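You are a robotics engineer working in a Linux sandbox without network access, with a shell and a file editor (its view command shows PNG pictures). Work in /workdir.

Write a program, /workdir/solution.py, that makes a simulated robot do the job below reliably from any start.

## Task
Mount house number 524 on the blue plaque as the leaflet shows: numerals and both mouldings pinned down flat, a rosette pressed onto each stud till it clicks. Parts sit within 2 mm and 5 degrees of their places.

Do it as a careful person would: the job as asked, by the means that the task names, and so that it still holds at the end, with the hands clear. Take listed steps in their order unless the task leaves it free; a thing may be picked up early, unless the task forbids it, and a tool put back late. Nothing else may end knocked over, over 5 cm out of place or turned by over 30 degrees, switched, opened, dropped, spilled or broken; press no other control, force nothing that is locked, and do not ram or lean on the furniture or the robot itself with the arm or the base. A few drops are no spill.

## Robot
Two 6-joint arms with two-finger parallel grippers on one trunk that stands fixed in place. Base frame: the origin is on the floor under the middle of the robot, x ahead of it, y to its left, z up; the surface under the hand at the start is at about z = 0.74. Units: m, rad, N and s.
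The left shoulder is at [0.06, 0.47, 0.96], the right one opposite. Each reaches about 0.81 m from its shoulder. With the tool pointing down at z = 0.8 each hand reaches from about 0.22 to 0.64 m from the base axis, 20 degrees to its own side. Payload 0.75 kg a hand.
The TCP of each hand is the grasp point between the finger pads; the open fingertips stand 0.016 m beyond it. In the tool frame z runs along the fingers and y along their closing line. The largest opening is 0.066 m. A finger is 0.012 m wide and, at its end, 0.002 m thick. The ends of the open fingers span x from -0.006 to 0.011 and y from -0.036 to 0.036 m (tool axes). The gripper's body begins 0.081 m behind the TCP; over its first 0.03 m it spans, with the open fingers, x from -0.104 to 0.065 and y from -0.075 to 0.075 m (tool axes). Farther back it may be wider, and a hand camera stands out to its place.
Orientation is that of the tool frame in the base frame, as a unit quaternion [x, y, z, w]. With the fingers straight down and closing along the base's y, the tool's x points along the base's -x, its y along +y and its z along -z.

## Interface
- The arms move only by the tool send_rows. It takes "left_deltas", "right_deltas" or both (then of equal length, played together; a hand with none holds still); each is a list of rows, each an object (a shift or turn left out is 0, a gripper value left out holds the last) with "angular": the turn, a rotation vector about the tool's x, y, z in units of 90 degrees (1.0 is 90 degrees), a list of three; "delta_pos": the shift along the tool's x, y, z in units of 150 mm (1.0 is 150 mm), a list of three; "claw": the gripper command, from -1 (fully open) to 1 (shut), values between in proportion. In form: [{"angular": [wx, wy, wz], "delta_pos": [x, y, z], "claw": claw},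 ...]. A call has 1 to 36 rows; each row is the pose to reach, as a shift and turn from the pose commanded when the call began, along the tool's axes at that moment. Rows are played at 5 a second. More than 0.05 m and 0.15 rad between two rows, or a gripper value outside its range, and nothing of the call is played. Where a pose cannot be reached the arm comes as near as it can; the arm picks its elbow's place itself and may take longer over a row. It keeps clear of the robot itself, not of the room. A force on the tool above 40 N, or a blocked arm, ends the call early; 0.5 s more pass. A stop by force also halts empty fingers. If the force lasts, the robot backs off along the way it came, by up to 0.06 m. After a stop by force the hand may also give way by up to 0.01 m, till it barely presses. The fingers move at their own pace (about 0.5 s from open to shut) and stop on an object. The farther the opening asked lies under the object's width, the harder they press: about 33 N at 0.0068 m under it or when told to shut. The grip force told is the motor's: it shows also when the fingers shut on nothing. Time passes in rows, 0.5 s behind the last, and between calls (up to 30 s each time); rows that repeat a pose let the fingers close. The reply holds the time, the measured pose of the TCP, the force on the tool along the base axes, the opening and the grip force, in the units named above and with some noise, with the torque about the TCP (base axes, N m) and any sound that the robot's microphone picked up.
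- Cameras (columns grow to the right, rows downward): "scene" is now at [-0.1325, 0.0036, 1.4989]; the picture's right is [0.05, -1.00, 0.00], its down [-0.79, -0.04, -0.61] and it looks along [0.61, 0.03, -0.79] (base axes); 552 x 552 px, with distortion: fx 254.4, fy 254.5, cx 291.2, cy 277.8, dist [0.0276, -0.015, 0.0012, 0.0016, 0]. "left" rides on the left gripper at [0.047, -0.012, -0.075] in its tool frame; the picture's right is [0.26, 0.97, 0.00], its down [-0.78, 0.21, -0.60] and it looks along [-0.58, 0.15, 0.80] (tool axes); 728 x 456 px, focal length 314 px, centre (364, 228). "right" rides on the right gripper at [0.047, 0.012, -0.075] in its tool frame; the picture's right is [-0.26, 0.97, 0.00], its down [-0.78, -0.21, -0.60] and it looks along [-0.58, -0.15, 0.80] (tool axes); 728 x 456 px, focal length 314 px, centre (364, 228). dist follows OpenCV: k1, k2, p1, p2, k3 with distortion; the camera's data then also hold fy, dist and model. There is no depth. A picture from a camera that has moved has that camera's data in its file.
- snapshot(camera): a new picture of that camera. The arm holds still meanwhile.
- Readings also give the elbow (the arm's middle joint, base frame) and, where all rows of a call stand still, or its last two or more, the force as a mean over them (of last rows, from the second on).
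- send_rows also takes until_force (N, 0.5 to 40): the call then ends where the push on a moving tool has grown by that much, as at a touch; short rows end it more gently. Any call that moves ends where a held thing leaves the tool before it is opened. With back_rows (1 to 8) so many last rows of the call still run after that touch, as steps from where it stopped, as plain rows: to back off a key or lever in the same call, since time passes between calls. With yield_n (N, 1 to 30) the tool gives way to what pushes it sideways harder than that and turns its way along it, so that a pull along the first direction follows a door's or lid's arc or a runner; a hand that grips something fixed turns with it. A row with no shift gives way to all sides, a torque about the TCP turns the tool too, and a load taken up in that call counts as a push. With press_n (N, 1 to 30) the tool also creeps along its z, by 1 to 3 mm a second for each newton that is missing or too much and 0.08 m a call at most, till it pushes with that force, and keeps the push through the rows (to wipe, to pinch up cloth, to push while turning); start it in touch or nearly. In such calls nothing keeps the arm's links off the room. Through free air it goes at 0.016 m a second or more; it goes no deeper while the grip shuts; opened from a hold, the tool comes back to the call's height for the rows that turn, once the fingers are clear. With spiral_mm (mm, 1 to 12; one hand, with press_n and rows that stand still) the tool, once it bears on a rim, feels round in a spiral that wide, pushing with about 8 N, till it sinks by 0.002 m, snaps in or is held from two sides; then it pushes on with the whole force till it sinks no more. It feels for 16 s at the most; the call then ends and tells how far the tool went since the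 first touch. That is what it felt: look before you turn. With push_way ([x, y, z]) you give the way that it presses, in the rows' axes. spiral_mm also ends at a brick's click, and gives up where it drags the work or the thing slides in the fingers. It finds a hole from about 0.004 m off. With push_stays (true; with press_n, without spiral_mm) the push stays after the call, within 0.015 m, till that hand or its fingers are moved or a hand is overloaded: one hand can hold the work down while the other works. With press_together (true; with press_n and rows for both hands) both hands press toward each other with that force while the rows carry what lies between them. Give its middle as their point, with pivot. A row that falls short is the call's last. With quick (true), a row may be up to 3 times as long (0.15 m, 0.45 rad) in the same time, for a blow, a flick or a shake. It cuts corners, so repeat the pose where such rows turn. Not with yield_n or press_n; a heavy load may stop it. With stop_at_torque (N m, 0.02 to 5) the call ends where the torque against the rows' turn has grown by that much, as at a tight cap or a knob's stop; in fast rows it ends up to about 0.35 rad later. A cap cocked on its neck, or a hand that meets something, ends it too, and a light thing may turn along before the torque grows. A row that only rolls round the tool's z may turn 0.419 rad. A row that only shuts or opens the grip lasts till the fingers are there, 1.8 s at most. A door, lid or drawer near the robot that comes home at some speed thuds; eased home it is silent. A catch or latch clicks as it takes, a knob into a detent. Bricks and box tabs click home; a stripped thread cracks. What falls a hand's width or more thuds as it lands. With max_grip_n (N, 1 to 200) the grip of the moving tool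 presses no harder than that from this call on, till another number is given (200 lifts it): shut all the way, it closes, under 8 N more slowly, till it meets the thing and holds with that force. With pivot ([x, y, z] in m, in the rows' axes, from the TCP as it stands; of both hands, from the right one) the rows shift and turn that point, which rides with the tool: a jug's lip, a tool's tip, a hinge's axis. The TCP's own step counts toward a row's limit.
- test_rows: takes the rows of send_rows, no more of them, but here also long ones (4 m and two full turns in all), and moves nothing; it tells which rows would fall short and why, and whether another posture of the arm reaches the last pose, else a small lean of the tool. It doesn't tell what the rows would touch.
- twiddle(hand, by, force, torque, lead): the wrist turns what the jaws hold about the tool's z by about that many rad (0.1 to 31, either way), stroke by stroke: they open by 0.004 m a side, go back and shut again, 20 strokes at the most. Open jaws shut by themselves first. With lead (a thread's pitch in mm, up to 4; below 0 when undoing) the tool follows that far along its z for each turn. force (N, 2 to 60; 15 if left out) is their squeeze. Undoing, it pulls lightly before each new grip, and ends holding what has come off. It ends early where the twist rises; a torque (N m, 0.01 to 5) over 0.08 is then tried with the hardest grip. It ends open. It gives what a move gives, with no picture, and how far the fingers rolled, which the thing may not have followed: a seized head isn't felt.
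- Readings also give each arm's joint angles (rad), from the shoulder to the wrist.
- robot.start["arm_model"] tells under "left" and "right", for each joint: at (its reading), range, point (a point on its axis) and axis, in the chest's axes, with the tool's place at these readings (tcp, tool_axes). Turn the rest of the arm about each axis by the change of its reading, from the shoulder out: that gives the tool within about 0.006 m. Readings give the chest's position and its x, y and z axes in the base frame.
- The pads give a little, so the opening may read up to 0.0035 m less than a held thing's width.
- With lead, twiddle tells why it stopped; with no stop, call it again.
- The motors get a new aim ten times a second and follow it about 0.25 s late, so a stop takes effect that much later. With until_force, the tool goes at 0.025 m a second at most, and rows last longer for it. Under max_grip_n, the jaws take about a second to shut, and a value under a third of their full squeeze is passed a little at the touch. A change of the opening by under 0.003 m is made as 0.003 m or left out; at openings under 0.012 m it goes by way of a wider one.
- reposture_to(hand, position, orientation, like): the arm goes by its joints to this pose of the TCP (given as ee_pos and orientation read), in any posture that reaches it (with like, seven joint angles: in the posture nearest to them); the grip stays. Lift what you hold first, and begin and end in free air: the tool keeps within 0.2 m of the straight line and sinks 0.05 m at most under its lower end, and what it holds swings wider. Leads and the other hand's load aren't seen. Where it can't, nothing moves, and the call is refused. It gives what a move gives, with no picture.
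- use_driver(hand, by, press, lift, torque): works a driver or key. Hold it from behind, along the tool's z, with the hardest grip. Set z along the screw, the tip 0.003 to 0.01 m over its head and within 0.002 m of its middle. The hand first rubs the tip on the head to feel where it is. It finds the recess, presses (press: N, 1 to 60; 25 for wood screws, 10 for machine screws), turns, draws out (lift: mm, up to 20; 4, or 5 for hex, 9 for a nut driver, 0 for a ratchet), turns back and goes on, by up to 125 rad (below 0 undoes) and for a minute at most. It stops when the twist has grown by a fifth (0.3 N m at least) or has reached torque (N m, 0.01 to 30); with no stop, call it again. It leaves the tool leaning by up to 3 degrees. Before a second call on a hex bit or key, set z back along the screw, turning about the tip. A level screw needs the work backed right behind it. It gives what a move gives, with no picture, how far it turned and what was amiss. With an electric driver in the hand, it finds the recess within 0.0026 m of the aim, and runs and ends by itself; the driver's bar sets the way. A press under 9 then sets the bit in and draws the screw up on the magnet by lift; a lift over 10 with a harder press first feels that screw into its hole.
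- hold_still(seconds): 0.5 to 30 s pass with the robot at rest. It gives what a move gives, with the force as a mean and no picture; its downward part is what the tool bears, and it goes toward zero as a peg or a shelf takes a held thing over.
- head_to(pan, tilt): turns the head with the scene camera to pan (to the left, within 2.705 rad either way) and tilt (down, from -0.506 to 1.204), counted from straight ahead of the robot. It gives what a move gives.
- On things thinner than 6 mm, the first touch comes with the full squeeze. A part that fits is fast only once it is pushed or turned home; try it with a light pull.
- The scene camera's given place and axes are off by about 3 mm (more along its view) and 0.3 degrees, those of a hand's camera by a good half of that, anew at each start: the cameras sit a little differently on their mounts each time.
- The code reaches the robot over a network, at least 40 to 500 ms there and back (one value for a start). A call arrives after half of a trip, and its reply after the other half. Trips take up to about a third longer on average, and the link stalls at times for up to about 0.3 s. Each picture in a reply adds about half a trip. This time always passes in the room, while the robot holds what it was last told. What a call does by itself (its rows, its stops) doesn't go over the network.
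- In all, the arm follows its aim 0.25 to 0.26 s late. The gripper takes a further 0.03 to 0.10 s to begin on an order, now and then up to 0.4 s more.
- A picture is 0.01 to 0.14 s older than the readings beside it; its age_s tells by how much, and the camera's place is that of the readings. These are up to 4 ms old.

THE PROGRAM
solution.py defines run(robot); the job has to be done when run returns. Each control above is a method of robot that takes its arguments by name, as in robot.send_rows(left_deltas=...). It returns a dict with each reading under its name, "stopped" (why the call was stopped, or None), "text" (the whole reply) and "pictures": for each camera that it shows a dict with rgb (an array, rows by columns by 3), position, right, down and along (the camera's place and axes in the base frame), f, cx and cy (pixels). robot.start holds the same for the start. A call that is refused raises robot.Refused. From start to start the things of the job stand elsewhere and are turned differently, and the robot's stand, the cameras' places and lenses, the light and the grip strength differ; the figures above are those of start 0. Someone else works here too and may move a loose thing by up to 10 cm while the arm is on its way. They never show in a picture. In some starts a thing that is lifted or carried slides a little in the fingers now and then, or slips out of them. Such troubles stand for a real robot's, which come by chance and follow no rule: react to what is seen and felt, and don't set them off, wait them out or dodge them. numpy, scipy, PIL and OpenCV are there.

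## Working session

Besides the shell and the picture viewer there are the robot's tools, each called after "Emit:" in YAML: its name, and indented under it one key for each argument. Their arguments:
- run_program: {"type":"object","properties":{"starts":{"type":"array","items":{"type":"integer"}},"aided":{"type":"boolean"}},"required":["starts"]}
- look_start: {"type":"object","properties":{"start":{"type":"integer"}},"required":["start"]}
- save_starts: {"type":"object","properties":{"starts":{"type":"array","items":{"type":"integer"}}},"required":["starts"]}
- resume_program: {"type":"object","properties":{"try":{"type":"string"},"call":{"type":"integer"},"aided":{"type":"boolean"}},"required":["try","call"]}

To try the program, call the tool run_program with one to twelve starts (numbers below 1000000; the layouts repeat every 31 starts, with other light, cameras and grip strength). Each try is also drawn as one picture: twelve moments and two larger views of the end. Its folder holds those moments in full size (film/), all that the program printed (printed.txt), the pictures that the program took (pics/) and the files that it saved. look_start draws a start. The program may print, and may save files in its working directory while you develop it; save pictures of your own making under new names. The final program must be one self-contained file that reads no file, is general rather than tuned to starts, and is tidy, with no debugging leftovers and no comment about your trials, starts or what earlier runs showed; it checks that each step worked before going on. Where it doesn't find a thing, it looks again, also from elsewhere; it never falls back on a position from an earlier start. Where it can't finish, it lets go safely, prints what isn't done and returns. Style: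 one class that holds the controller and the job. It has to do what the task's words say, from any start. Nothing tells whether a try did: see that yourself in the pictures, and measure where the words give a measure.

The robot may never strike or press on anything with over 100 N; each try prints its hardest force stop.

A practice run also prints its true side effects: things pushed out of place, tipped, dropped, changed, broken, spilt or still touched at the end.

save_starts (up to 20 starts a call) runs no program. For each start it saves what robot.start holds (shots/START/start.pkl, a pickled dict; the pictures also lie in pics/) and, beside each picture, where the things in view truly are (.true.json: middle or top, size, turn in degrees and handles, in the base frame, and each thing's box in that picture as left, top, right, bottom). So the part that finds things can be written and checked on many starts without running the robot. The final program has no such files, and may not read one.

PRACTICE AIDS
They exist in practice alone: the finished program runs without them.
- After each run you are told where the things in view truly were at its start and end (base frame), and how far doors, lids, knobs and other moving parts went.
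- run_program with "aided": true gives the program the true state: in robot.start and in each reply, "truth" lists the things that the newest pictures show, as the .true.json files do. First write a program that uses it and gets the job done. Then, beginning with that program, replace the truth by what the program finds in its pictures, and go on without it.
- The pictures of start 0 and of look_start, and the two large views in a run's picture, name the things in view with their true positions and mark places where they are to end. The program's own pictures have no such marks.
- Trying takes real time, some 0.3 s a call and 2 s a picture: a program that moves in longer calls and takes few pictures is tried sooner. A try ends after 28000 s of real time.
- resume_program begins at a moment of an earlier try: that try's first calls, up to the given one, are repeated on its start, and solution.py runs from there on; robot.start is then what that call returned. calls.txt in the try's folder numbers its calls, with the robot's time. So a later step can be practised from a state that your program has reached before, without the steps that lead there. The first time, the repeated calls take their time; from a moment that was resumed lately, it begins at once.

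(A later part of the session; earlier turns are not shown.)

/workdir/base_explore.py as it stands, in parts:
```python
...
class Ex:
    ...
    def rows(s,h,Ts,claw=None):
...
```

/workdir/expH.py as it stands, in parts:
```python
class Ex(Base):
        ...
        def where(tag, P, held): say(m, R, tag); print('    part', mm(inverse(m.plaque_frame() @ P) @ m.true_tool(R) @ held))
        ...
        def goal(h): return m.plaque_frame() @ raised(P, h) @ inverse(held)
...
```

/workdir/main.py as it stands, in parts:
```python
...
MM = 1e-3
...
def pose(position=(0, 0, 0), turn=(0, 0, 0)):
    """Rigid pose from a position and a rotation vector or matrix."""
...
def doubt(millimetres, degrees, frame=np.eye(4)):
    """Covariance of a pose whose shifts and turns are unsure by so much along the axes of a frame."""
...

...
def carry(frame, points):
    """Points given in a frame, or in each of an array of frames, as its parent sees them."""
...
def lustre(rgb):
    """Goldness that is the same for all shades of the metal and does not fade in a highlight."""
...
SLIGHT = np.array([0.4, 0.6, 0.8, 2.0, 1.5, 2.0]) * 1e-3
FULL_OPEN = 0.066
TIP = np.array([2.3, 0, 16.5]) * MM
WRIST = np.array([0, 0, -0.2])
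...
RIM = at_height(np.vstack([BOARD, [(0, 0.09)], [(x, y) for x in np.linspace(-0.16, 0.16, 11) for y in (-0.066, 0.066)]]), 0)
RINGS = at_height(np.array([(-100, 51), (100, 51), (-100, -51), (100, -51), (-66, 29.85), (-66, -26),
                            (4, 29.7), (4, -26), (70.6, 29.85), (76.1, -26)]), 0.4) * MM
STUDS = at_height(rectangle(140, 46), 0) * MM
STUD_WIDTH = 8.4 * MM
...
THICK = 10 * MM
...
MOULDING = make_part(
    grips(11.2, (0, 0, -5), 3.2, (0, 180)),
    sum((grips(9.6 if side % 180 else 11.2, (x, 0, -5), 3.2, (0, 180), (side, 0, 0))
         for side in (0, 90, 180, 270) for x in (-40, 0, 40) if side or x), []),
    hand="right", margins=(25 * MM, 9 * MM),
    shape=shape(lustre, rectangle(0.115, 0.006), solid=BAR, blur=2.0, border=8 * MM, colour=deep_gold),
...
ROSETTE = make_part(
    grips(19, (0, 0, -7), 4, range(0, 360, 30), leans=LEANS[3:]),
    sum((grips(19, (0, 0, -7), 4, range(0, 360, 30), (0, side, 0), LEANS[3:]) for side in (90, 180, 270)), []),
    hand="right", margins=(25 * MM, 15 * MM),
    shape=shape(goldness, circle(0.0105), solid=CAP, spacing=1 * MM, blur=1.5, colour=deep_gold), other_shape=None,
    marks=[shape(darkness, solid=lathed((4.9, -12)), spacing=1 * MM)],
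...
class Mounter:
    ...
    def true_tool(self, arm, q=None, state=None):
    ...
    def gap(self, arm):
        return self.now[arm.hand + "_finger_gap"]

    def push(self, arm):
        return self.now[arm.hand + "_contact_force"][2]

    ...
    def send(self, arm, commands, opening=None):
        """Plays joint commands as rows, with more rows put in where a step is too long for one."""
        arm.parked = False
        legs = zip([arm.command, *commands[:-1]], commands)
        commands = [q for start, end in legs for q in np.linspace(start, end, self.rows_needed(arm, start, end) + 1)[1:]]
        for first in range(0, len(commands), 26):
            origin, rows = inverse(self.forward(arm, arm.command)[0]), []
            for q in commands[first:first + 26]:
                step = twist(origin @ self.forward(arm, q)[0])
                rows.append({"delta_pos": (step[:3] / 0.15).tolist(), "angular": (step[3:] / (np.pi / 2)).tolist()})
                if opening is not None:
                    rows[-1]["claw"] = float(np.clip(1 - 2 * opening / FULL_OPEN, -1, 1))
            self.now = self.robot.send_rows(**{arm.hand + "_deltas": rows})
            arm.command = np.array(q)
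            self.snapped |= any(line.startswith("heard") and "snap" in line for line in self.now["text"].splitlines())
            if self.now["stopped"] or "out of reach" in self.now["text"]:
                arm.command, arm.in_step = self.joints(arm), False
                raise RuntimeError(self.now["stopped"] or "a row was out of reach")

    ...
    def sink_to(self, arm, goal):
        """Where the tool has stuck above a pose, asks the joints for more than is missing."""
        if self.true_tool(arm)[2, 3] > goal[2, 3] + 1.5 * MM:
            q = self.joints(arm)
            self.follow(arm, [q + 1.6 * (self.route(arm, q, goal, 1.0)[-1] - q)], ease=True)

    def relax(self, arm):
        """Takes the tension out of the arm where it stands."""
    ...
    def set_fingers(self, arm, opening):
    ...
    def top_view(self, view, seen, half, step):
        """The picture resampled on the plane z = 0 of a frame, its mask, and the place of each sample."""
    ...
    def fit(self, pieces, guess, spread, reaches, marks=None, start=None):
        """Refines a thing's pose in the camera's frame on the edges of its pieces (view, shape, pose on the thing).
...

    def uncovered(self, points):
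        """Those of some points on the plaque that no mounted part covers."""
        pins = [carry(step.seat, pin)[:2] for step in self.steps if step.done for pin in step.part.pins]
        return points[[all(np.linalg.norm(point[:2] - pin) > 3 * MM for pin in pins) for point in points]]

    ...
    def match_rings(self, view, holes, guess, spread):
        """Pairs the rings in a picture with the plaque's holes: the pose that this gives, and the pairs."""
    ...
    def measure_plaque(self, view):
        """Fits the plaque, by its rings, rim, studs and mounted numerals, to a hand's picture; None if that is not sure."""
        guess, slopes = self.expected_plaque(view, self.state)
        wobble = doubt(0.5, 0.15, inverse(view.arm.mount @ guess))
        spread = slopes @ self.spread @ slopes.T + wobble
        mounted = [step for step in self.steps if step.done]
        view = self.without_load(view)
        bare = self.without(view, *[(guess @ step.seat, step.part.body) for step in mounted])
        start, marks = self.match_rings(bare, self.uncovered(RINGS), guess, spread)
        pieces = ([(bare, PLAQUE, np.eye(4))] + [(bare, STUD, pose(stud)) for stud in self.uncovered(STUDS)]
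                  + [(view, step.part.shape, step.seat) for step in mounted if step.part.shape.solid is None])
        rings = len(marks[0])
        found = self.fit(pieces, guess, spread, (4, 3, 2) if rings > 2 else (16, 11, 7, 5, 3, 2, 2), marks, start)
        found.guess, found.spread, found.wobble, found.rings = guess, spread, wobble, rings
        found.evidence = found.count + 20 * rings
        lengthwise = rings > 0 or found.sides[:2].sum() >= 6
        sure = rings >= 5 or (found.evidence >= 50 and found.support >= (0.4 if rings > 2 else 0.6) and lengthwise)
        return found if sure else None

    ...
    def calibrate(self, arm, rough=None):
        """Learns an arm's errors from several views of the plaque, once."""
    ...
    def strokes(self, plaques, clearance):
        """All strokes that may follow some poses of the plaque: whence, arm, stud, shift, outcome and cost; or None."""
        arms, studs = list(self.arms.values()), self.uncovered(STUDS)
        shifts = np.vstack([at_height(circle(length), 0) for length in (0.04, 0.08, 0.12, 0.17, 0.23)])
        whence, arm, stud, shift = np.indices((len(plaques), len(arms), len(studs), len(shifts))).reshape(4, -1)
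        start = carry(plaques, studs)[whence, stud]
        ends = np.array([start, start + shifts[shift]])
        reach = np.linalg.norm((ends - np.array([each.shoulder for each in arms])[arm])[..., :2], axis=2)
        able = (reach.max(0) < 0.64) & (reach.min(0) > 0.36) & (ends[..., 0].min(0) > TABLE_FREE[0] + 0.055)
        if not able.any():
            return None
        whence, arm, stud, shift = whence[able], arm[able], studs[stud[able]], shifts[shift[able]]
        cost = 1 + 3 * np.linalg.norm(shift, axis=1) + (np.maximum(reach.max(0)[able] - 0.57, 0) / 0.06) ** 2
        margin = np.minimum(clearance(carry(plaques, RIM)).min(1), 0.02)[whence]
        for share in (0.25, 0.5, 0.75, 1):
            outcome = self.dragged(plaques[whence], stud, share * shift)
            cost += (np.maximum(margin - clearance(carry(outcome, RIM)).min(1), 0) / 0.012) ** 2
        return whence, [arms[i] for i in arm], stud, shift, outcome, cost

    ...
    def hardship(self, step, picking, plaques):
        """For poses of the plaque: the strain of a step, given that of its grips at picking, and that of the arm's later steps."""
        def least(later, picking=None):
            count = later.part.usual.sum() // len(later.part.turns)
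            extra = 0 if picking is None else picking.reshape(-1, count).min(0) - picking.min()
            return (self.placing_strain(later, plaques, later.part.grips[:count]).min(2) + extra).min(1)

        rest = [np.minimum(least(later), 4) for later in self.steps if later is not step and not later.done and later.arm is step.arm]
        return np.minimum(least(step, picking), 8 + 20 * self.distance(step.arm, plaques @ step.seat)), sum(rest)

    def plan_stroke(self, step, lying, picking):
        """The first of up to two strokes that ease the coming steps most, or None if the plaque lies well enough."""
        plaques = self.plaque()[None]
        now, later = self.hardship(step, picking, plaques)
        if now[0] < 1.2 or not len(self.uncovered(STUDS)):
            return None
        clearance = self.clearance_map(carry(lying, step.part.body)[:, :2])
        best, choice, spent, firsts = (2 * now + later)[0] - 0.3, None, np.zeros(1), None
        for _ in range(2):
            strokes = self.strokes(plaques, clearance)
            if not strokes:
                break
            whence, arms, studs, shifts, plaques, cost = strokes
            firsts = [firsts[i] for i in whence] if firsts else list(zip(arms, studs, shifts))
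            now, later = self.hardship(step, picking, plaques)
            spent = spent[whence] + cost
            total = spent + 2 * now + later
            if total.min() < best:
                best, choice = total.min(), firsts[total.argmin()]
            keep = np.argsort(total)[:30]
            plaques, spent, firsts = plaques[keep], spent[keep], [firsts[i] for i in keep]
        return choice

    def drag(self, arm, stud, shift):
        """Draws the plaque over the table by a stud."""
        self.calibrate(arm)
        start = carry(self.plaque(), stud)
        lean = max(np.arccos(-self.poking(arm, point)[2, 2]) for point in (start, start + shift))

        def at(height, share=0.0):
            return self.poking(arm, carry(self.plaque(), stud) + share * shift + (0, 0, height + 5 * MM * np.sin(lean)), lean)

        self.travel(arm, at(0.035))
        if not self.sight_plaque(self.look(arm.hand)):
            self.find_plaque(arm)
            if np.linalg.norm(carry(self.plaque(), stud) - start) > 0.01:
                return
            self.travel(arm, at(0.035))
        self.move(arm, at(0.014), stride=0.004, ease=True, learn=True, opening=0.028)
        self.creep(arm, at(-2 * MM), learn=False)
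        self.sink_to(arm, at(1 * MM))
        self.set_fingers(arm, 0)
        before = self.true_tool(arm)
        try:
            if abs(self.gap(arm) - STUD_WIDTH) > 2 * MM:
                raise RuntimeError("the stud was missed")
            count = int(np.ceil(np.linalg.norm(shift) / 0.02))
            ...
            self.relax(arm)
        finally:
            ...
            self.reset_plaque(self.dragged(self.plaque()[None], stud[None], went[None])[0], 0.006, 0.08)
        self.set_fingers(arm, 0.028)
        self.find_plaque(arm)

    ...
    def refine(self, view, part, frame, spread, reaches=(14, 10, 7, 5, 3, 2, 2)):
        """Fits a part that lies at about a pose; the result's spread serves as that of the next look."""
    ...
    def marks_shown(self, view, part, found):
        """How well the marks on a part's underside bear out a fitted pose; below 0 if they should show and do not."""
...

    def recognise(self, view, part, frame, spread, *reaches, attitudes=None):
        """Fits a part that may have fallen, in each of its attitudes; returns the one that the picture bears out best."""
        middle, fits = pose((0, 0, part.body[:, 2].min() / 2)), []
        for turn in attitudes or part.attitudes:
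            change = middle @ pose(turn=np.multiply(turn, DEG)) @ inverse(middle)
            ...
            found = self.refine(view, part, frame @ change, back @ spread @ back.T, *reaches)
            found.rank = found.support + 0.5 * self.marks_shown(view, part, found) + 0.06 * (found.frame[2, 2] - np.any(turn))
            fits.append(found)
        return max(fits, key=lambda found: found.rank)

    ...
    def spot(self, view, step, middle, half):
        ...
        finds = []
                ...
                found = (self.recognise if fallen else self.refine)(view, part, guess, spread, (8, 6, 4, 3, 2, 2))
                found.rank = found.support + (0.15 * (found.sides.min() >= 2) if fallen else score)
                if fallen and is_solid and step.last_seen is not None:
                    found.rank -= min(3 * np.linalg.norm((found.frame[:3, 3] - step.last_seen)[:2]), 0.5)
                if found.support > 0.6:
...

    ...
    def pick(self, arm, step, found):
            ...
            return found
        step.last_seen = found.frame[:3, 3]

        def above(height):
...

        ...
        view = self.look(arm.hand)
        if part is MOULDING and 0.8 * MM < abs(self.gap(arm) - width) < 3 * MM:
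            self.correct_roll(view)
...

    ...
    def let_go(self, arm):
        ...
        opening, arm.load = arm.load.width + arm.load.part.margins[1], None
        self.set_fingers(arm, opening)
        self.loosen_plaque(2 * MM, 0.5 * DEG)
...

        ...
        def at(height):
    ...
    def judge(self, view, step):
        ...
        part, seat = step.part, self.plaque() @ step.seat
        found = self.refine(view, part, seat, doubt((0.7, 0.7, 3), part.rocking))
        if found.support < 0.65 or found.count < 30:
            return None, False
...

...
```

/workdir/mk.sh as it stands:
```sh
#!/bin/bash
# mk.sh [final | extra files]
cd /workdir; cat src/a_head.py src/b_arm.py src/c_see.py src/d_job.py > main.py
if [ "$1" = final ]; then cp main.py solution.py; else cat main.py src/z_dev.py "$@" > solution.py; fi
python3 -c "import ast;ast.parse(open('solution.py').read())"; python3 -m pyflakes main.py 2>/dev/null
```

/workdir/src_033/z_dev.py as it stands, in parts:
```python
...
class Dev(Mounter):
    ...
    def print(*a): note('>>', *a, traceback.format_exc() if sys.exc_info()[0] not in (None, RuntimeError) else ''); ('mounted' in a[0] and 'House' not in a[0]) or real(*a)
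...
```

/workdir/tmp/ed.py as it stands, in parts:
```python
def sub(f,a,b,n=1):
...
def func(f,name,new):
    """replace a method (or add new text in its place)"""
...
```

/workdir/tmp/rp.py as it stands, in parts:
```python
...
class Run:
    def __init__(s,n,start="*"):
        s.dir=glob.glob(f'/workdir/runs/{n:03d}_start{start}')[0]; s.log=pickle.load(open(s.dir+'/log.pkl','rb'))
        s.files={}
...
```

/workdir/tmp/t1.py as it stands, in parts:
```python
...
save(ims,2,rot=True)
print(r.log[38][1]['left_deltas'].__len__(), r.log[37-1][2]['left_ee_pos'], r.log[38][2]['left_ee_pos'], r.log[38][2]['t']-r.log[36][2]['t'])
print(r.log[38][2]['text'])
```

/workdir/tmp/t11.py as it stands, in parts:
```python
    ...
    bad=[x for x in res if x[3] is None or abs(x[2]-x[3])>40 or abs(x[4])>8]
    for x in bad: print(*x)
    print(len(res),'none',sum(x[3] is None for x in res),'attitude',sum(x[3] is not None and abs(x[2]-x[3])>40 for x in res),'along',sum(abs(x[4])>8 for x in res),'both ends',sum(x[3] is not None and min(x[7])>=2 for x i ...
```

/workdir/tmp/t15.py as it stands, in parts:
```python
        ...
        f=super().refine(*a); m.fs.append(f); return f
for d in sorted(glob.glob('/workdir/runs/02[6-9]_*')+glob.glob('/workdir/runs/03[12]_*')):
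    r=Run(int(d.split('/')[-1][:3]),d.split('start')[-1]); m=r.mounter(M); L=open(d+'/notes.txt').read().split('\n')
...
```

View /workdir/tmp/m.png

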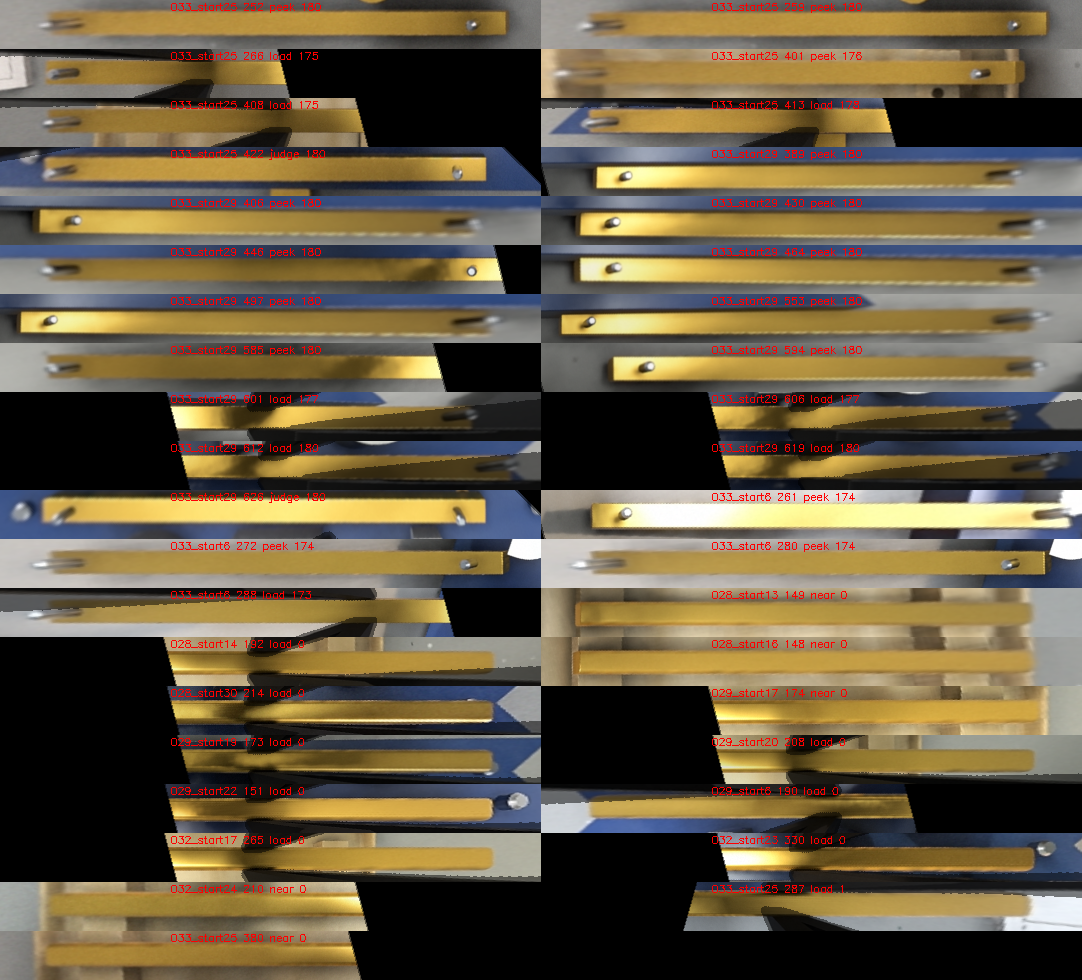

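```bash
cd /workdir/tmp; cat > t13.py <<'E'
from rp import *
res=pickle.load(open('bars.pkl','rb'))
def score(rgb,free,usefree=True):
    level=lustre(cv2.GaussianBlur(rgb,(0,0),1.5))
    if usefree: level=np.where(free,level,0)
    h,w=level.shape; c=h//2
    hat=np.maximum(ndimage.grey_closing(level,(15,1)),ndimage.grey_closing(level,(1,25)))-level
    x=np.abs(np.arange(w)-w//2)*.5
    ok=(free if usefree else 1)*(level<.45)*((x>80)&(x<120))
    a=(hat*ok)[c-4:c+5]
    return (a>.35).sum()*.25
for uf in (True,False):
    up=[(score(x[4],x[5],uf),x[:3]) for x in res if x[3]>150]; dn=[(score(x[4],x[5],uf),x[:3]) for x in res if x[3]<30]
    for k in('peek','near','load','judge'):
        print(k,'up',sorted(a for a,b in up if b[2]==k)); print('   upright',sorted([(a,b[:2]) for a,b in dn if b[2]==k])[-4:])
E
python3 t13.py
```

```text
peek up [9.0, 11.5, 13.25, 13.5, 15.25, 16.0, 17.0, 18.0, 19.5, 20.5, 21.0, 22.0, 22.5, 22.5, 23.25, 23.5, 24.0, 26.75, 30.25, 33.0, 33.0]
   upright [(0.0, ('033_start6', 372)), (0.75, ('032_start17', 426)), (2.25, ('033_start28', 754)), (21.25, ('033_start25', 306))]
near up [0.0, 4.25, 9.25, 15.25, 16.25, 20.0, 20.25, 21.75, 24.75, 36.5, 39.75]
   upright [(0.0, ('034_start47', 149)), (0.0, ('034_start47', 171)), (0.0, ('034_start47', 174)), (1.0, ('033_start28', 757))]
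load up [0.0, 0.0, 0.0, 0.0, 0.0, 0.0, 0.0, 0.0, 15.5, 20.25, 37.5, 38.25, 46.5]
   upright [(29.25, ('034_start42', 196)), (29.5, ('029_start19', 168)), (29.75, ('029_start19', 178)), (33.75, ('033_start28', 733))]
judge up [13.25, 26.0, 36.5, 43.0]
   upright [(45.0, ('029_start18', 157)), (47.5, ('034_start44', 155)), (49.0, ('034_start42', 175)), (106.25, ('033_start6', 397))]
peek up [9.0, 11.5, 13.25, 13.5, 15.25, 16.0, 17.0, 18.0, 19.5, 20.5, 21.0, 22.0, 22.5, 22.5, 23.25, 23.5, 24.0, 26.75, 30.25, 33.0, 33.0]
   upright [(0.0, ('033_start6', 372)), (0.75, ('032_start17', 426)), (2.25, ('033_start28', 754)), (21.25, ('033_start25', 306))]
near up [0.0, 4.25, 9.25, 15.25, 16.25, 20.0, 20.25, 21.75, 24.75, 36.5, 39.75]
   upright [(0.0, ('034_start47', 149)), (0.0, ('034_start47', 171)), (0.0, ('034_start47', 174)), (1.0, ('033_start28', 757))]
load up [0.0, 3.5, 7.0, 15.5, 19.75, 20.25, 27.0, 27.75, 36.75, 37.5, 38.25, 41.25, 46.5]
   upright [(29.5, ('029_start19', 168)), (29.75, ('029_start19', 178)), (30.0, ('032_start24', 286)), (33.75, ('033_start28', 733))]
judge up [13.25, 14.25, 36.5, 43.0]
   upright [(46.0, ('034_start41', 169)), (47.25, ('034_start44', 155)), (49.25, ('034_start42', 175)), (106.25, ('033_start6', 397))]
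```

```bash
cd /workdir/tmp; cat > t13.py <<'E'
from rp import *
res=pickle.load(open('bars.pkl','rb'))
def score(rgb,free,mode,hi):
    level=np.where(free,lustre(cv2.GaussianBlur(rgb,(0,0),1.5)),0)
    h,w=level.shape; c=h//2
    A,B=ndimage.grey_closing(level,(15,1)),ndimage.grey_closing(level,(1,25))
    top={'across':A,'max':np.maximum(A,B),'min':np.minimum(A,B)}[mode]
    x=np.abs(np.arange(w)-w//2)*.5
    return ((top-level>.35)*free*(level<.45)*((x>80)&(x<hi)))[c-4:c+5].sum()*.25
for mode,hi in (('across',120),('across',112),('max',110),('min',120)):
    print(mode,hi)
    up=[(score(x[4],x[5],mode,hi),x[:3]) for x in res if x[3]>150]; dn=[(score(x[4],x[5],mode,hi),x[:3]) for x in res if x[3]<30]
    for k in('peek','near','load','judge'):
        print(' ',k,'up',sorted(a for a,b in up if b[2]==k)[:9],'upright',sorted([(a,b[0][2:]+f':{b[1]}') for a,b in dn if b[2]==k])[-3:])
E
python3 t13.py
```

```text
across 120
  peek up [0.0, 4.25, 5.75, 8.0, 11.0, 11.0, 11.5, 13.75, 13.75] upright [(0.0, '3_start6:368'), (0.0, '3_start6:372'), (0.75, '2_start17:426')]
  near up [0.0, 4.25, 9.25, 15.25, 16.25, 16.25, 19.0, 21.75, 24.75] upright [(0.0, '9_start6:144'), (0.0, '9_start6:178'), (0.0, '9_start6:181')]
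  load up [0.0, 0.0, 0.0, 0.0, 0.0, 0.0, 0.0, 0.0, 15.5] upright [(6.25, '9_start6:194'), (8.0, '3_start6:384'), (8.0, '4_start40:160')]
  judge up [0.0, 0.0, 0.0, 0.0] upright [(3.75, '8_start4:203'), (5.25, '8_start13:210'), (88.0, '3_start6:397')]
across 112
  peek up [0.0, 4.25, 5.75, 7.25, 10.75, 11.0, 11.5, 13.75, 13.75] upright [(0.0, '3_start6:327'), (0.0, '3_start6:368'), (0.0, '3_start6:372')]
  near up [0.0, 4.25, 9.25, 15.25, 16.25, 16.25, 19.0, 21.75, 24.75] upright [(0.0, '9_start6:144'), (0.0, '9_start6:178'), (0.0, '9_start6:181')]
  load up [0.0, 0.0, 0.0, 0.0, 0.0, 0.0, 0.0, 0.0, 15.5] upright [(0.0, '9_start6:194'), (0.25, '4_start45:146'), (1.0, '8_start14:202')]
  judge up [0.0, 0.0, 0.0, 0.0] upright [(0.0, '9_start6:174'), (0.0, '9_start6:199'), (83.75, '3_start6:397')]
max 110
  peek up [3.0, 6.25, 11.5, 12.75, 13.25, 13.5, 15.25, 16.0, 19.5] upright [(0.0, '3_start6:368'), (0.0, '3_start6:372'), (9.0, '3_start25:306')]
  near up [0.0, 3.75, 9.25, 15.25, 16.25, 20.0, 20.0, 20.25, 24.75] upright [(0.0, '9_start6:144'), (0.0, '9_start6:178'), (0.0, '9_start6:181')]
  load up [0.0, 0.0, 0.0, 0.0, 0.0, 0.0, 0.0, 0.0, 15.5] upright [(0.0, '9_start6:190'), (0.0, '9_start6:194'), (0.25, '8_start14:202')]
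  judge up [13.25, 14.75, 27.0, 27.25] upright [(0.0, '9_start6:174'), (0.0, '9_start6:199'), (77.75, '3_start6:397')]
min 120
  peek up [0.0, 0.0, 4.25, 5.25, 6.5, 9.0, 11.0, 13.75, 13.75] upright [(0.0, '3_start6:327'), (0.0, '3_start6:368'), (0.0, '3_start6:372')]
  near up [0.0, 0.0, 0.0, 0.0, 0.0, 0.0, 0.0, 0.0, 8.5] upright [(0.0, '9_start6:144'), (0.0, '9_start6:178'), (0.0, '9_start6:181')]
  load up [0.0, 0.0, 0.0, 0.0, 0.0, 0.0, 0.0, 0.0, 0.0] upright [(5.75, '8_start30:214'), (6.25, '4_start42:164'), (8.0, '3_start6:384')]
  judge up [0.0, 0.0, 0.0, 0.0] upright [(2.5, '8_start16:196'), (3.75, '8_start4:203'), (5.25, '8_start13:210')]
```

```bash
cd /workdir/tmp; cat > e1.py <<'E'
from ed import *
sub('d','''    def recognise(self, view, part, frame, spread, *reaches, attitudes=None):
        """Fits a part that may have fallen, in each of its attitudes; returns the one that the picture bears out best."""
        middle, fits = pose((0, 0, part.body[:, 2].min() / 2)), []
''','''    def pins_stand_up(self, view, found):
        """Whether a moulding that is fitted with its back upwards shows the grey spot of a pin on its gold."""
        rgb, free, places = self.top_view(view, found.seen @ pose((0, 0, -THICK - 2 * MM)), (0.135, 0.012), 0.5 * MM)
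        level = lustre(cv2.GaussianBlur(rgb, (0, 0), 1.5)) * free
        around = np.maximum(ndimage.grey_closing(level, (15, 1)), ndimage.grey_closing(level, (1, 25)))
        near_pin = np.all(np.abs(np.abs(places) - (0.095, 0, 0)) < (0.015, 2.2 * MM, 1), axis=2)
        return found.frame[2, 2] < -0.7 and (free & near_pin & (level < np.minimum(around - 0.35, 0.45))).sum() >= 10

    def find_ends(self, view, frame, spread, *reaches):
        """The pose of a moulding, slid along itself to where its ends show best."""
        fits = [self.refine(view, MOULDING, frame @ pose((x * MM, 0, 0)), spread, *reaches) for x in (0, -13, 13, -26, 26)]
        return max(fits, key=lambda found: found.support + 0.1 * (found.sides[:2] >= 2).sum()).frame

    def recognise(self, view, part, frame, spread, *reaches, attitudes=None):
        """Fits a part that may have fallen, in each of its attitudes; returns the one that the picture bears out best."""
        middle, fits = pose((0, 0, part.body[:, 2].min() / 2)), []
        if part is MOULDING and not attitudes:
            frame = self.find_ends(view, frame, spread, *reaches)
''')
sub('d','''            found.rank = found.support + 0.5 * self.marks_shown(view, part, found) + 0.06 * (found.frame[2, 2] - np.any(turn))
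''','''            marks = 1 if part is MOULDING and self.pins_stand_up(view, found) else self.marks_shown(view, part, found)
            found.rank = found.support + 0.5 * marks + 0.06 * (found.frame[2, 2] - np.any(turn))
''')
sub('d','''found.rank -= min(3 * np.linalg.norm((found.frame[:3, 3] - step.last_seen)[:2]), 0.5)''',
'''found.rank -= min(3 * np.linalg.norm((carry(found.frame, part.body) - step.last_seen)[:, :2], axis=1).min(), 0.5)''')
sub('d','''        found = self.refine(view, part, seat, doubt((0.7, 0.7, 3), part.rocking))
''','''        fit = self.recognise if step.fallen and part is MOULDING else self.refine
        found = fit(view, part, seat, doubt((0.7, 0.7, 3), part.rocking))
''')
E
python3 e1.py; cd ..; ./mk.sh; cd tmp; sed -i 's/^    for x in bad: print(\*x)/    for x in bad:\n        if x[3] is not None and (abs(x[2]-x[3])>120 or abs(x[4])>20): print(*x)/' t11.py;  OMP_NUM_THREADS=1 python3 t11.py; awk '/numeral 2 t/{p=1} /numeral 4 t/{p=0} p' ../runs/033_start28/notes.txt | grep -v "creep\|glide\|  plaque\|offered\|recover\|in step" | cut -c1-170 | head -70
```

```text
031_start15 315 0 91 33 43 0.83 [0 4] 1.5
031_start15 318 89 87 22 9 0.94 [0 3] 1.5
031_start6 273 0 4 22 11 0.9 [0 8] 1.7
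031_start6 292 1 91 -45 4 0.88 [0 1] 2.2
031_start6 329 0 9 -21 6 0.6 [8 0] 1.1
031_start6 344 1 90 -82 15 0.75 [0 1] 1.8
031_start6 366 0 89 25 7 0.88 [2 2] 1.3
031_start6 377 0 172 29 12 0.6 [2 8] 1.4
031_start6 379 1 17 -63 18 0.96 [0 1] 1.9
032_start17 296 0 1 64 16 0.72 [0 0] 1.6
032_start17 395 0 12 76 30 0.92 [0 0] 1.4
033_start25 243 180 8 -59 10 1.0 [0 0] 1.9
033_start25 309 0 5 -74 5 0.91 [0 1] 2.1
033_start25 313 0 96 55 13 0.88 [4 0] 2.3
033_start25 318 0 6 -85 0 0.91 [0 2] 2.0
033_start25 391 176 2 -108 7 0.89 [0 3] 2.1
033_start28 520 0 1 102 4 0.93 [3 0] 1.6
033_start28 610 101 8 -31 24 0.97 [8 0] 1.4
033_start28 620 101 11 21 33 0.92 [0 1] 1.8
033_start28 707 90 3 -35 19 0.95 [8 0] 2.9
033_start29 234 90 5 65 13 0.98 [0 0] 1.0
033_start29 259 90 3 -78 21 0.86 [0 0] 1.3
033_start29 326 90 5 34 13 1.0 [0 0] 1.0
033_start29 430 180 5 36 5 0.86 [2 0] 2.1
033_start29 443 180 3 -24 8 0.7 [1 7] 1.7
033_start29 493 180 175 -22 11 0.9 [0 6] 1.3
033_start29 512 180 5 59 9 0.73 [0 0] 1.7
033_start29 538 0 12 131 11 0.72 [0 0] 1.1
033_start29 553 180 6 -18 4 0.76 [7 3] 2.3
033_start29 585 180 5 -29 8 0.97 [0 4] 1.6
033_start29 590 180 5 90 5 0.92 [0 0] 1.7
033_start29 594 180 4 -17 9 0.81 [8 1] 1.9
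033_start6 265 174 2 -83 1 0.94 [0 2] 1.5
033_start6 365 10 177 -1 9 0.83 [0 8] 1.4
033_start6 372 10 9 98 6 0.64 [0 0] 1.0
258 none 105 attitude 29 along 53 both ends 74 time 1.0810077519379844
 211 ===== numeral 2 t 448.8
 214   spot sup 1.00 n 192 sides [58 61 68 60] [465.3 275.4 764.2   0.1  -0.  -88. ]
 214 drag right [0.14  0.046] [0.   0.23] expect [439.1  73.4 163.7]
 220     sink [-0.5 -0.7 -0.7] [-0.5 -0.7 -0.7]
 228 grip left 12 placer left lean 0 tilt 0 strain 0.01 0.1
 232   refine pick sup 1.00 n 204 sides [60 61 68 70] [465.4 275.8 764.6   0.1   0.1 -88.2] d [-0.4  0.1  0.4 -0.1  0.1 -0.1]
 235   refine pick sup 1.00 n 189 sides [57 57 68 58] [465.1 275.8 764.6   0.1  -0.  -88.1] d [-0.1 -0.3 -0.   0.  -0.1  0. ]
 236     sink [-0.7  0.6 -0.2] [-0.7  0.6 -0.2]
 236   hold left err [ 0.7  0.6  0.2 -0.2  0.3 -0.1]
 237   gap 0.0446 F [6.1, -3.2, 7.3]
 239   load sup 0.98 [46 50 68 54] [-0.8 -0.3 -0.9  0.1 -0.2 -0.3] gap 0.0446
 242 >> numeral 2: TEST DROP; trying again 
 246   spot None
 246   TRUTH ('numeral two', [0.384, 0.181, 0.76], -95.0, 157) mine tilt None
 248   spot sup 0.69 n 79 sides [27 20 31 11] [466.  369.4 753.1  -2.5   1.9 -95. ]
 248   TRUTH ('numeral two', [0.384, 0.181, 0.76], -95.0, 157) mine tilt 3
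 248 grip left 12 placer left lean 0 tilt 0 strain 0.0 0.1
 251   recognise sup 0.33 n 68 sides [17 16 31 15] [463.3 362.4 762.3  -1.8  -3.4 -96.1] tilt 3 [(3, 0.33, 0.39)]
 251   spot None
 251   TRUTH ('numeral two', [0.384, 0.181, 0.76], -95.0, 157) mine tilt None
 251 >> numeral 2: the part is no longer where it was; trying again 
 255   spot None
 255   TRUTH ('numeral two', [0.384, 0.181, 0.76], -95.0, 157) mine tilt None
 257   spot None
 257   TRUTH ('numeral two', [0.384, 0.181, 0.76], -95.0, 157) mine tilt None
 259   spot None
 259   TRUTH ('numeral two', [0.384, 0.181, 0.76], -95.0, 157) mine tilt None
 261   spot sup 0.81 n 84 sides [29 22 31 12] [466.1 371.8 752.6  -1.6   2.3 -95. ]
 261   TRUTH ('numeral two', [0.384, 0.181, 0.76], -95.0, 157) mine tilt 3
 261 grip left 12 placer left lean 0 tilt 0 strain 0.0 0.1
 264   recognise sup 0.32 n 65 sides [17 16 31 16] [463.  362.7 763.   -2.7  -4.3 -96.3] tilt 5 [(5, 0.32, 0.38)]
 264   spot None
 264   TRUTH ('numeral two', [0.384, 0.181, 0.76], -95.0, 157) mine tilt None
 264 >> numeral 2: the part is no longer where it was; trying again 
 268   spot None
 268   TRUTH ('numeral two', [0.384, 0.181, 0.76], -95.0, 157) mine tilt None
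 270   spot None
 270   TRUTH ('numeral two', [0.384, 0.181, 0.76], -95.0, 157) mine tilt None
 272   spot None
 272   TRUTH ('numeral two', [0.384, 0.181, 0.76], -95.0, 157) mine tilt None
 274   spot sup 0.85 n 89 sides [27 26 31 17] [465.4 369.  756.5  -2.8   1.3 -97.5]
 274   TRUTH ('numeral two', [0.384, 0.181, 0.76], -95.0, 157) mine tilt 3
 274 grip left 12 placer left lean 0 tilt 0 strain 0.0 0.1
 277   recognise sup 0.34 n 69 sides [20 14 29 16] [ 464.2  363.9  762.    -4.7   -4.4 -101.4] tilt 6 [(6, 0.34, 0.4)]
 277   spot None
 277   TRUTH ('numeral two', [0.384, 0.181, 0.76], -95.0, 157) mine tilt None
 277 >> numeral 2: the part is no longer where it was; trying again 
 281   spot None
 281   TRUTH ('numeral two', [0.384, 0.181, 0.76], -95.0, 157) mine tilt None
 283   spot None
 283   TRUTH ('numeral two', [0.384, 0.181, 0.76], -95.0, 157) mine tilt None
 285   spot None
 285   TRUTH ('numeral two', [0.384, 0.181, 0.76], -95.0, 157) mine tilt None
 287   spot None
 287   TRUTH ('numeral two', [0.384, 0.181, 0.76], -95.0, 157) mine tilt None
 289   spot sup 1.00 n 134 sides [48 27 38 41] [ 380.   177.2  751.   107.1 -118.9   19.1]
 289   TRUTH ('numeral two', [0.384, 0.181, 0.76], -95.0, 157) mine tilt 157
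 289 drag right [0.14  0.046] [-0.   -0.23] expect [ 411.9  -74.  -159. ]
 295     sink [1.3 0.2 0.4] [1.3 0.2 0.4]
 303 grip left 66 placer right lean 180 tilt 157 strain 1.36 inf
 307   recognise sup 0.33 n 67 sides [12 30 36  8] [ 377.7  180.6  748.3  102.3 -124.7   23.6] tilt 156 [(156, 0.33, 0.27)]
 307   spot None
 307   TRUTH ('numeral two', [0.382, 0.184, 0.75], -102.0, 180) mine tilt None
 307 >> numeral 2: the part is no longer where it was; trying again 
 311   spot sup 1.00 n 203 sides [60 57 67 70] [ 380.2  183.1  740.2  111.8 -139.6    2.2]
 311   TRUTH ('numeral two', [0.382, 0.184, 0.75], -102.0, 180) mine tilt 178
 311 grip left 57 placer right lean 180 tilt 178 strain 0.29 inf
 315   recognise sup 0.99 n 201 sides [60 57 65 70] [ 378.6  184.   740.4 -112.7  140.2    0.2] tilt 180 [(180, 0.99, 0.93)]
 318   refine pick sup 0.99 n 201 sides [60 57 65 70] [ 378.7  183.9  740.3 -112.6  140.2    0.3] d [ 0.1 -0.1  0.1  0.  -0.1  0. ]
 320 !! ['stopped in row 3 (left hand): the force on the tool passed its limit at 40 N (the readings are from after the stop); the commanded pose is now the measured one'
```

```bash
cd /workdir/tmp; cat > t14.py <<'E'
from rp import *
for d in sorted(glob.glob('/workdir/runs/02[6-9]_*')+glob.glob('/workdir/runs/03*')):
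    log=pickle.load(open(d+'/log.pkl','rb'))
    for i,e in enumerate(log):
        if 'passed its limit' in str(e[2].get('stopped')):
            h='left' if 'left_deltas' in e[1] else 'right'; rows=e[1].get(h+'_deltas'); j=i-1
            while h+'_ee_pos' not in log[j][2]: j-=1
            p,q=log[j][2],e[2]
            print(os.path.basename(d),i,h,e[2]['stopped'][11:17],'rows',len(rows),'claw',rows[0].get('claw') and round(rows[0]['claw'],2),'mv',np.round(np.array(rows[-1]['delta_pos'])*150),'F',p[h+'_contact_force'],'->',q[h+'_contact_force'],'gap',p[h+'_finger_gap'],q[h+'_finger_gap'],'d',np.round(np.subtract(q[h+'_ee_pos'],p[h+'_ee_pos'])*1e3,1))
E
python3 t14.py
```

```text
028_start13 231 right row 1  rows 4 claw 1.0 mv [-0.  0.  0.] F [-2.8, -2.9, 16.0] -> [-1.4, -2.5, 0.0] gap 0.0278 0.0143 d [-0.4  1.1  0.2]
031_start15 386 right row 1  rows 4 claw 1.0 mv [-0.  0.  0.] F [-3.5, -4.3, 18.9] -> [-1.8, -2.6, -0.4] gap 0.028 0.011 d [ 0.4 -0.1  0.2]
031_start15 623 right row 3  rows 3 claw None mv [ 4. -1.  5.] F [-11.0, -7.4, 27.0] -> [2.0, 0.9, 2.7] gap 0.0425 0.0435 d [3.8 1.7 0.2]
033_start25 570 left row 1  rows 4 claw 1.0 mv [ 0. -0.  0.] F [-0.2, 1.7, 15.4] -> [2.1, -1.6, 0.5] gap 0.0278 0.0154 d [-0.7 -1.7  0.2]
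033_start28 320 left row 3  rows 3 claw None mv [4. 2. 5.] F [-8.8, 5.8, 25.5] -> [3.0, -4.5, 3.2] gap 0.0659 0.0659 d [ 0.5 -0.3  0.3]
033_start28 334 left row 3  rows 3 claw None mv [-4. -2.  5.] F [-6.3, 5.3, 30.1] -> [4.1, -3.5, 1.0] gap 0.0659 0.0655 d [ 2.3 -2.   0.7]
033_start28 347 left row 3  rows 3 claw None mv [2. 1. 7.] F [-9.4, 5.9, 27.3] -> [1.9, -1.2, 4.8] gap 0.0659 0.0659 d [ 3.1 -2.   0.9]
033_start28 360 left row 3  rows 3 claw None mv [1. 0. 8.] F [-9.2, 7.8, 24.7] -> [1.5, -2.3, 5.4] gap 0.0659 0.0659 d [ 0.4 -0.2  0.2]
033_start28 598 left row 6  rows 7 claw -0.1 mv [-0.  0. 21.] F [-0.9, 1.2, 9.9] -> [0.0, 0.3, 1.0] gap 0.0652 0.0364 d [-3.3 -5.9 -0.1]
033_start28 1125 right row 2  rows 3 claw 0.27 mv [ -4. -23. -25.] F [-11.1, -4.9, 16.4] -> [3.7, 2.2, -0.6] gap 0.0439 0.0284 d [-0.2 -0.2 -3.6]
```

```bash
cd /workdir/tmp; cat > e2.py <<'E'
from ed import *
sub('d','''found.rank = found.support + (0.15 * (found.sides.min() >= 2) if fallen else score)''',
'''found.rank = found.support + (0.15 * (found.sides.min() >= 2) if fallen and part is not MOULDING else score)''')
sub('d','''key=lambda found: found.support + 0.1 * (found.sides[:2] >= 2).sum()).frame''','''key=lambda found: found.support + 0.025 * np.minimum(found.sides[:2], 5).sum()).frame''')
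sub('b','''        if self.true_tool(arm)[2, 3] > goal[2, 3] + 1.5 * MM:''','''        if self.true_tool(arm)[2, 3] > goal[2, 3] + 1.5 * MM and self.push(arm) < TOUCH:''')
sub('b','''"""Where the tool has stuck above a pose, asks the joints for more than is missing."""''','''"""Where friction has stopped the tool above a pose, asks the joints for more than is missing."""''')
sub('a','''FULL_OPEN = 0.066
''','''TOUCH = 12.0
FULL_OPEN = 0.066
''')
sub('d','''        self.sink_to(arm, at(1 * MM))
''','''        self.sink_to(arm, at(1 * MM))
        if self.push(arm) > TOUCH:
            self.relax(arm)
''')
sub('d','''            step.last_seen = found.frame[:3, 3]
            for _ in range(5):''','''            if found.support > 0.9:
                step.last_seen = found.frame[:3, 3]
            for _ in range(5):''')
E
python3 e2.py; cd ..; ./mk.sh; cd tmp;  OMP_NUM_THREADS=1 python3 t11.py; grep -h -A1 "    sink" ../runs/034*/notes.txt | grep sink | awk '{gsub(/[\[\]]/," "); if ($5>1.5) print}' | head -20; cat > t15.py <<'E'
from rp import *
F=[]
for d in sorted(glob.glob('/workdir/runs/034*')+glob.glob('/workdir/runs/029*')):
    log=pickle.load(open(d+'/log.pkl','rb'))
    for l in open(d+'/notes.txt'):
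        if '  hold ' in l:
            i=int(l[:4]); h='left' if 'left' in l else 'right'; F.append(log[i][2][h+'_contact_force'][2])
print(np.percentile(F,[0,10,50,90,97,100]))
E
python3 t15.py
```

```text
031_start15 318 89 87 22 9 0.94 [0 3] 1.7
031_start6 292 1 91 -45 4 0.88 [0 1] 1.8
031_start6 329 0 9 -21 6 0.6 [8 0] 0.9
031_start6 344 1 90 -82 15 0.75 [0 1] 1.8
031_start6 366 1 90 -68 14 0.93 [0 1] 1.3
032_start17 395 0 12 76 30 0.92 [0 0] 1.5
033_start25 243 180 8 -6 10 1.0 [0 3] 1.9
033_start28 610 101 8 -31 24 0.97 [8 0] 1.3
033_start28 620 101 11 21 33 0.92 [0 1] 1.9
033_start28 707 90 3 -35 19 0.95 [8 0] 2.9
033_start29 326 90 5 34 13 1.0 [0 0] 1.2
033_start29 493 180 175 -22 11 0.9 [0 6] 1.3
033_start29 512 180 5 59 9 0.73 [0 0] 1.4
033_start29 538 0 12 131 11 0.72 [0 0] 0.9
033_start29 553 180 6 -18 4 0.76 [7 3] 2.0
033_start29 585 180 5 -29 8 0.97 [0 4] 1.6
033_start29 594 180 4 -17 9 0.81 [8 1] 1.9
033_start6 365 10 177 -1 9 0.83 [0 8] 1.8
033_start6 372 10 9 98 6 0.64 [0 0] 1.6
258 none 107 attitude 22 along 44 both ends 70 time 1.0802325581395351
 227     sink  1.  1.4 2.9    0.8 -0.8 -0.4 
 205     sink  2.7 0.6 4.1   -0.4  1.1  0.3 
 202     sink  1.4 0.1 3.3   -1.3 -1.5 -0.6 
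[2.3  2.82 3.6  4.68 4.9  6.2 ]
```

```bash
cd /workdir/tmp; cat > e3.py <<'E'
from ed import *
sub('d','''        arms, studs = list(self.arms.values()), self.uncovered(STUDS)
''','''        arms = list(self.arms.values())
''')
sub('d','''len(arms), len(studs), len(shifts))).reshape(4, -1)
        start = carry(plaques, studs)[whence, stud]''','''len(arms), len(STUDS), len(shifts))).reshape(4, -1)
        start = carry(plaques, STUDS)[whence, stud]''')
sub('d','''arm[able], studs[stud[able]], shifts''','''arm[able], STUDS[stud[able]], shifts''')
sub('d','''        margin = np.minimum(clearance(carry(plaques, RIM))''','''        cost += 2.5 * self.is_covered(stud)
        margin = np.minimum(clearance(carry(plaques, RIM))''')
sub('d','''        if now[0] < 1.2 or not len(self.uncovered(STUDS)):''','''        if now[0] < 1.2:''')
sub('d','''        rest = [np.minimum(least(later), 4) for later in self.steps if later is not step and not later.done and later.arm is step.arm]
''','''        rest = [np.minimum(least(later), 4) for later in self.steps
                if later is not step and not later.done and later.part.hand == step.part.hand]
''')
sub('d','''and that of the arm's later steps."""''','''and that of the steps soon after."""''')
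sub('d','''        """Draws the plaque over the table by a stud."""
        self.calibrate(arm)
''','''        """Draws the plaque over the table by a stud, or by the rosette on it."""
        self.calibrate(arm)
        width, opening = (ROSETTE.widths[0], 0.034) if self.is_covered(stud) else (STUD_WIDTH, 0.028)
''')
sub('d','''learn=True, opening=0.028)''','''learn=True, opening=opening)''')
sub('d','''abs(self.gap(arm) - STUD_WIDTH)''','''abs(self.gap(arm) - width)''')
sub('d','''        self.set_fingers(arm, 0.028)''','''        self.set_fingers(arm, opening)''')
func('c','uncovered','''
    def is_covered(self, points):
        """Whether holes or studs of the plaque have a mounted part in or on them."""
        pins = np.array([carry(step.seat, pin) for step in self.steps if step.done for pin in step.part.pins]).reshape(-1, 3)
        return np.any(np.linalg.norm((points[..., None, :] - pins)[..., :2], axis=-1) < 3 * MM, axis=-1)
''')
sub('c','''self.match_rings(bare, self.uncovered(RINGS), guess, spread)''','''self.match_rings(bare, RINGS[~self.is_covered(RINGS)], guess, spread)''')
sub('c','''for stud in self.uncovered(STUDS)]''','''for stud in STUDS[~self.is_covered(STUDS)]]''')
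E
python3 e3.py; cd ..; grep -n "uncovered" src/*; ./mk.sh expK.py
```

```text
(no output)
```

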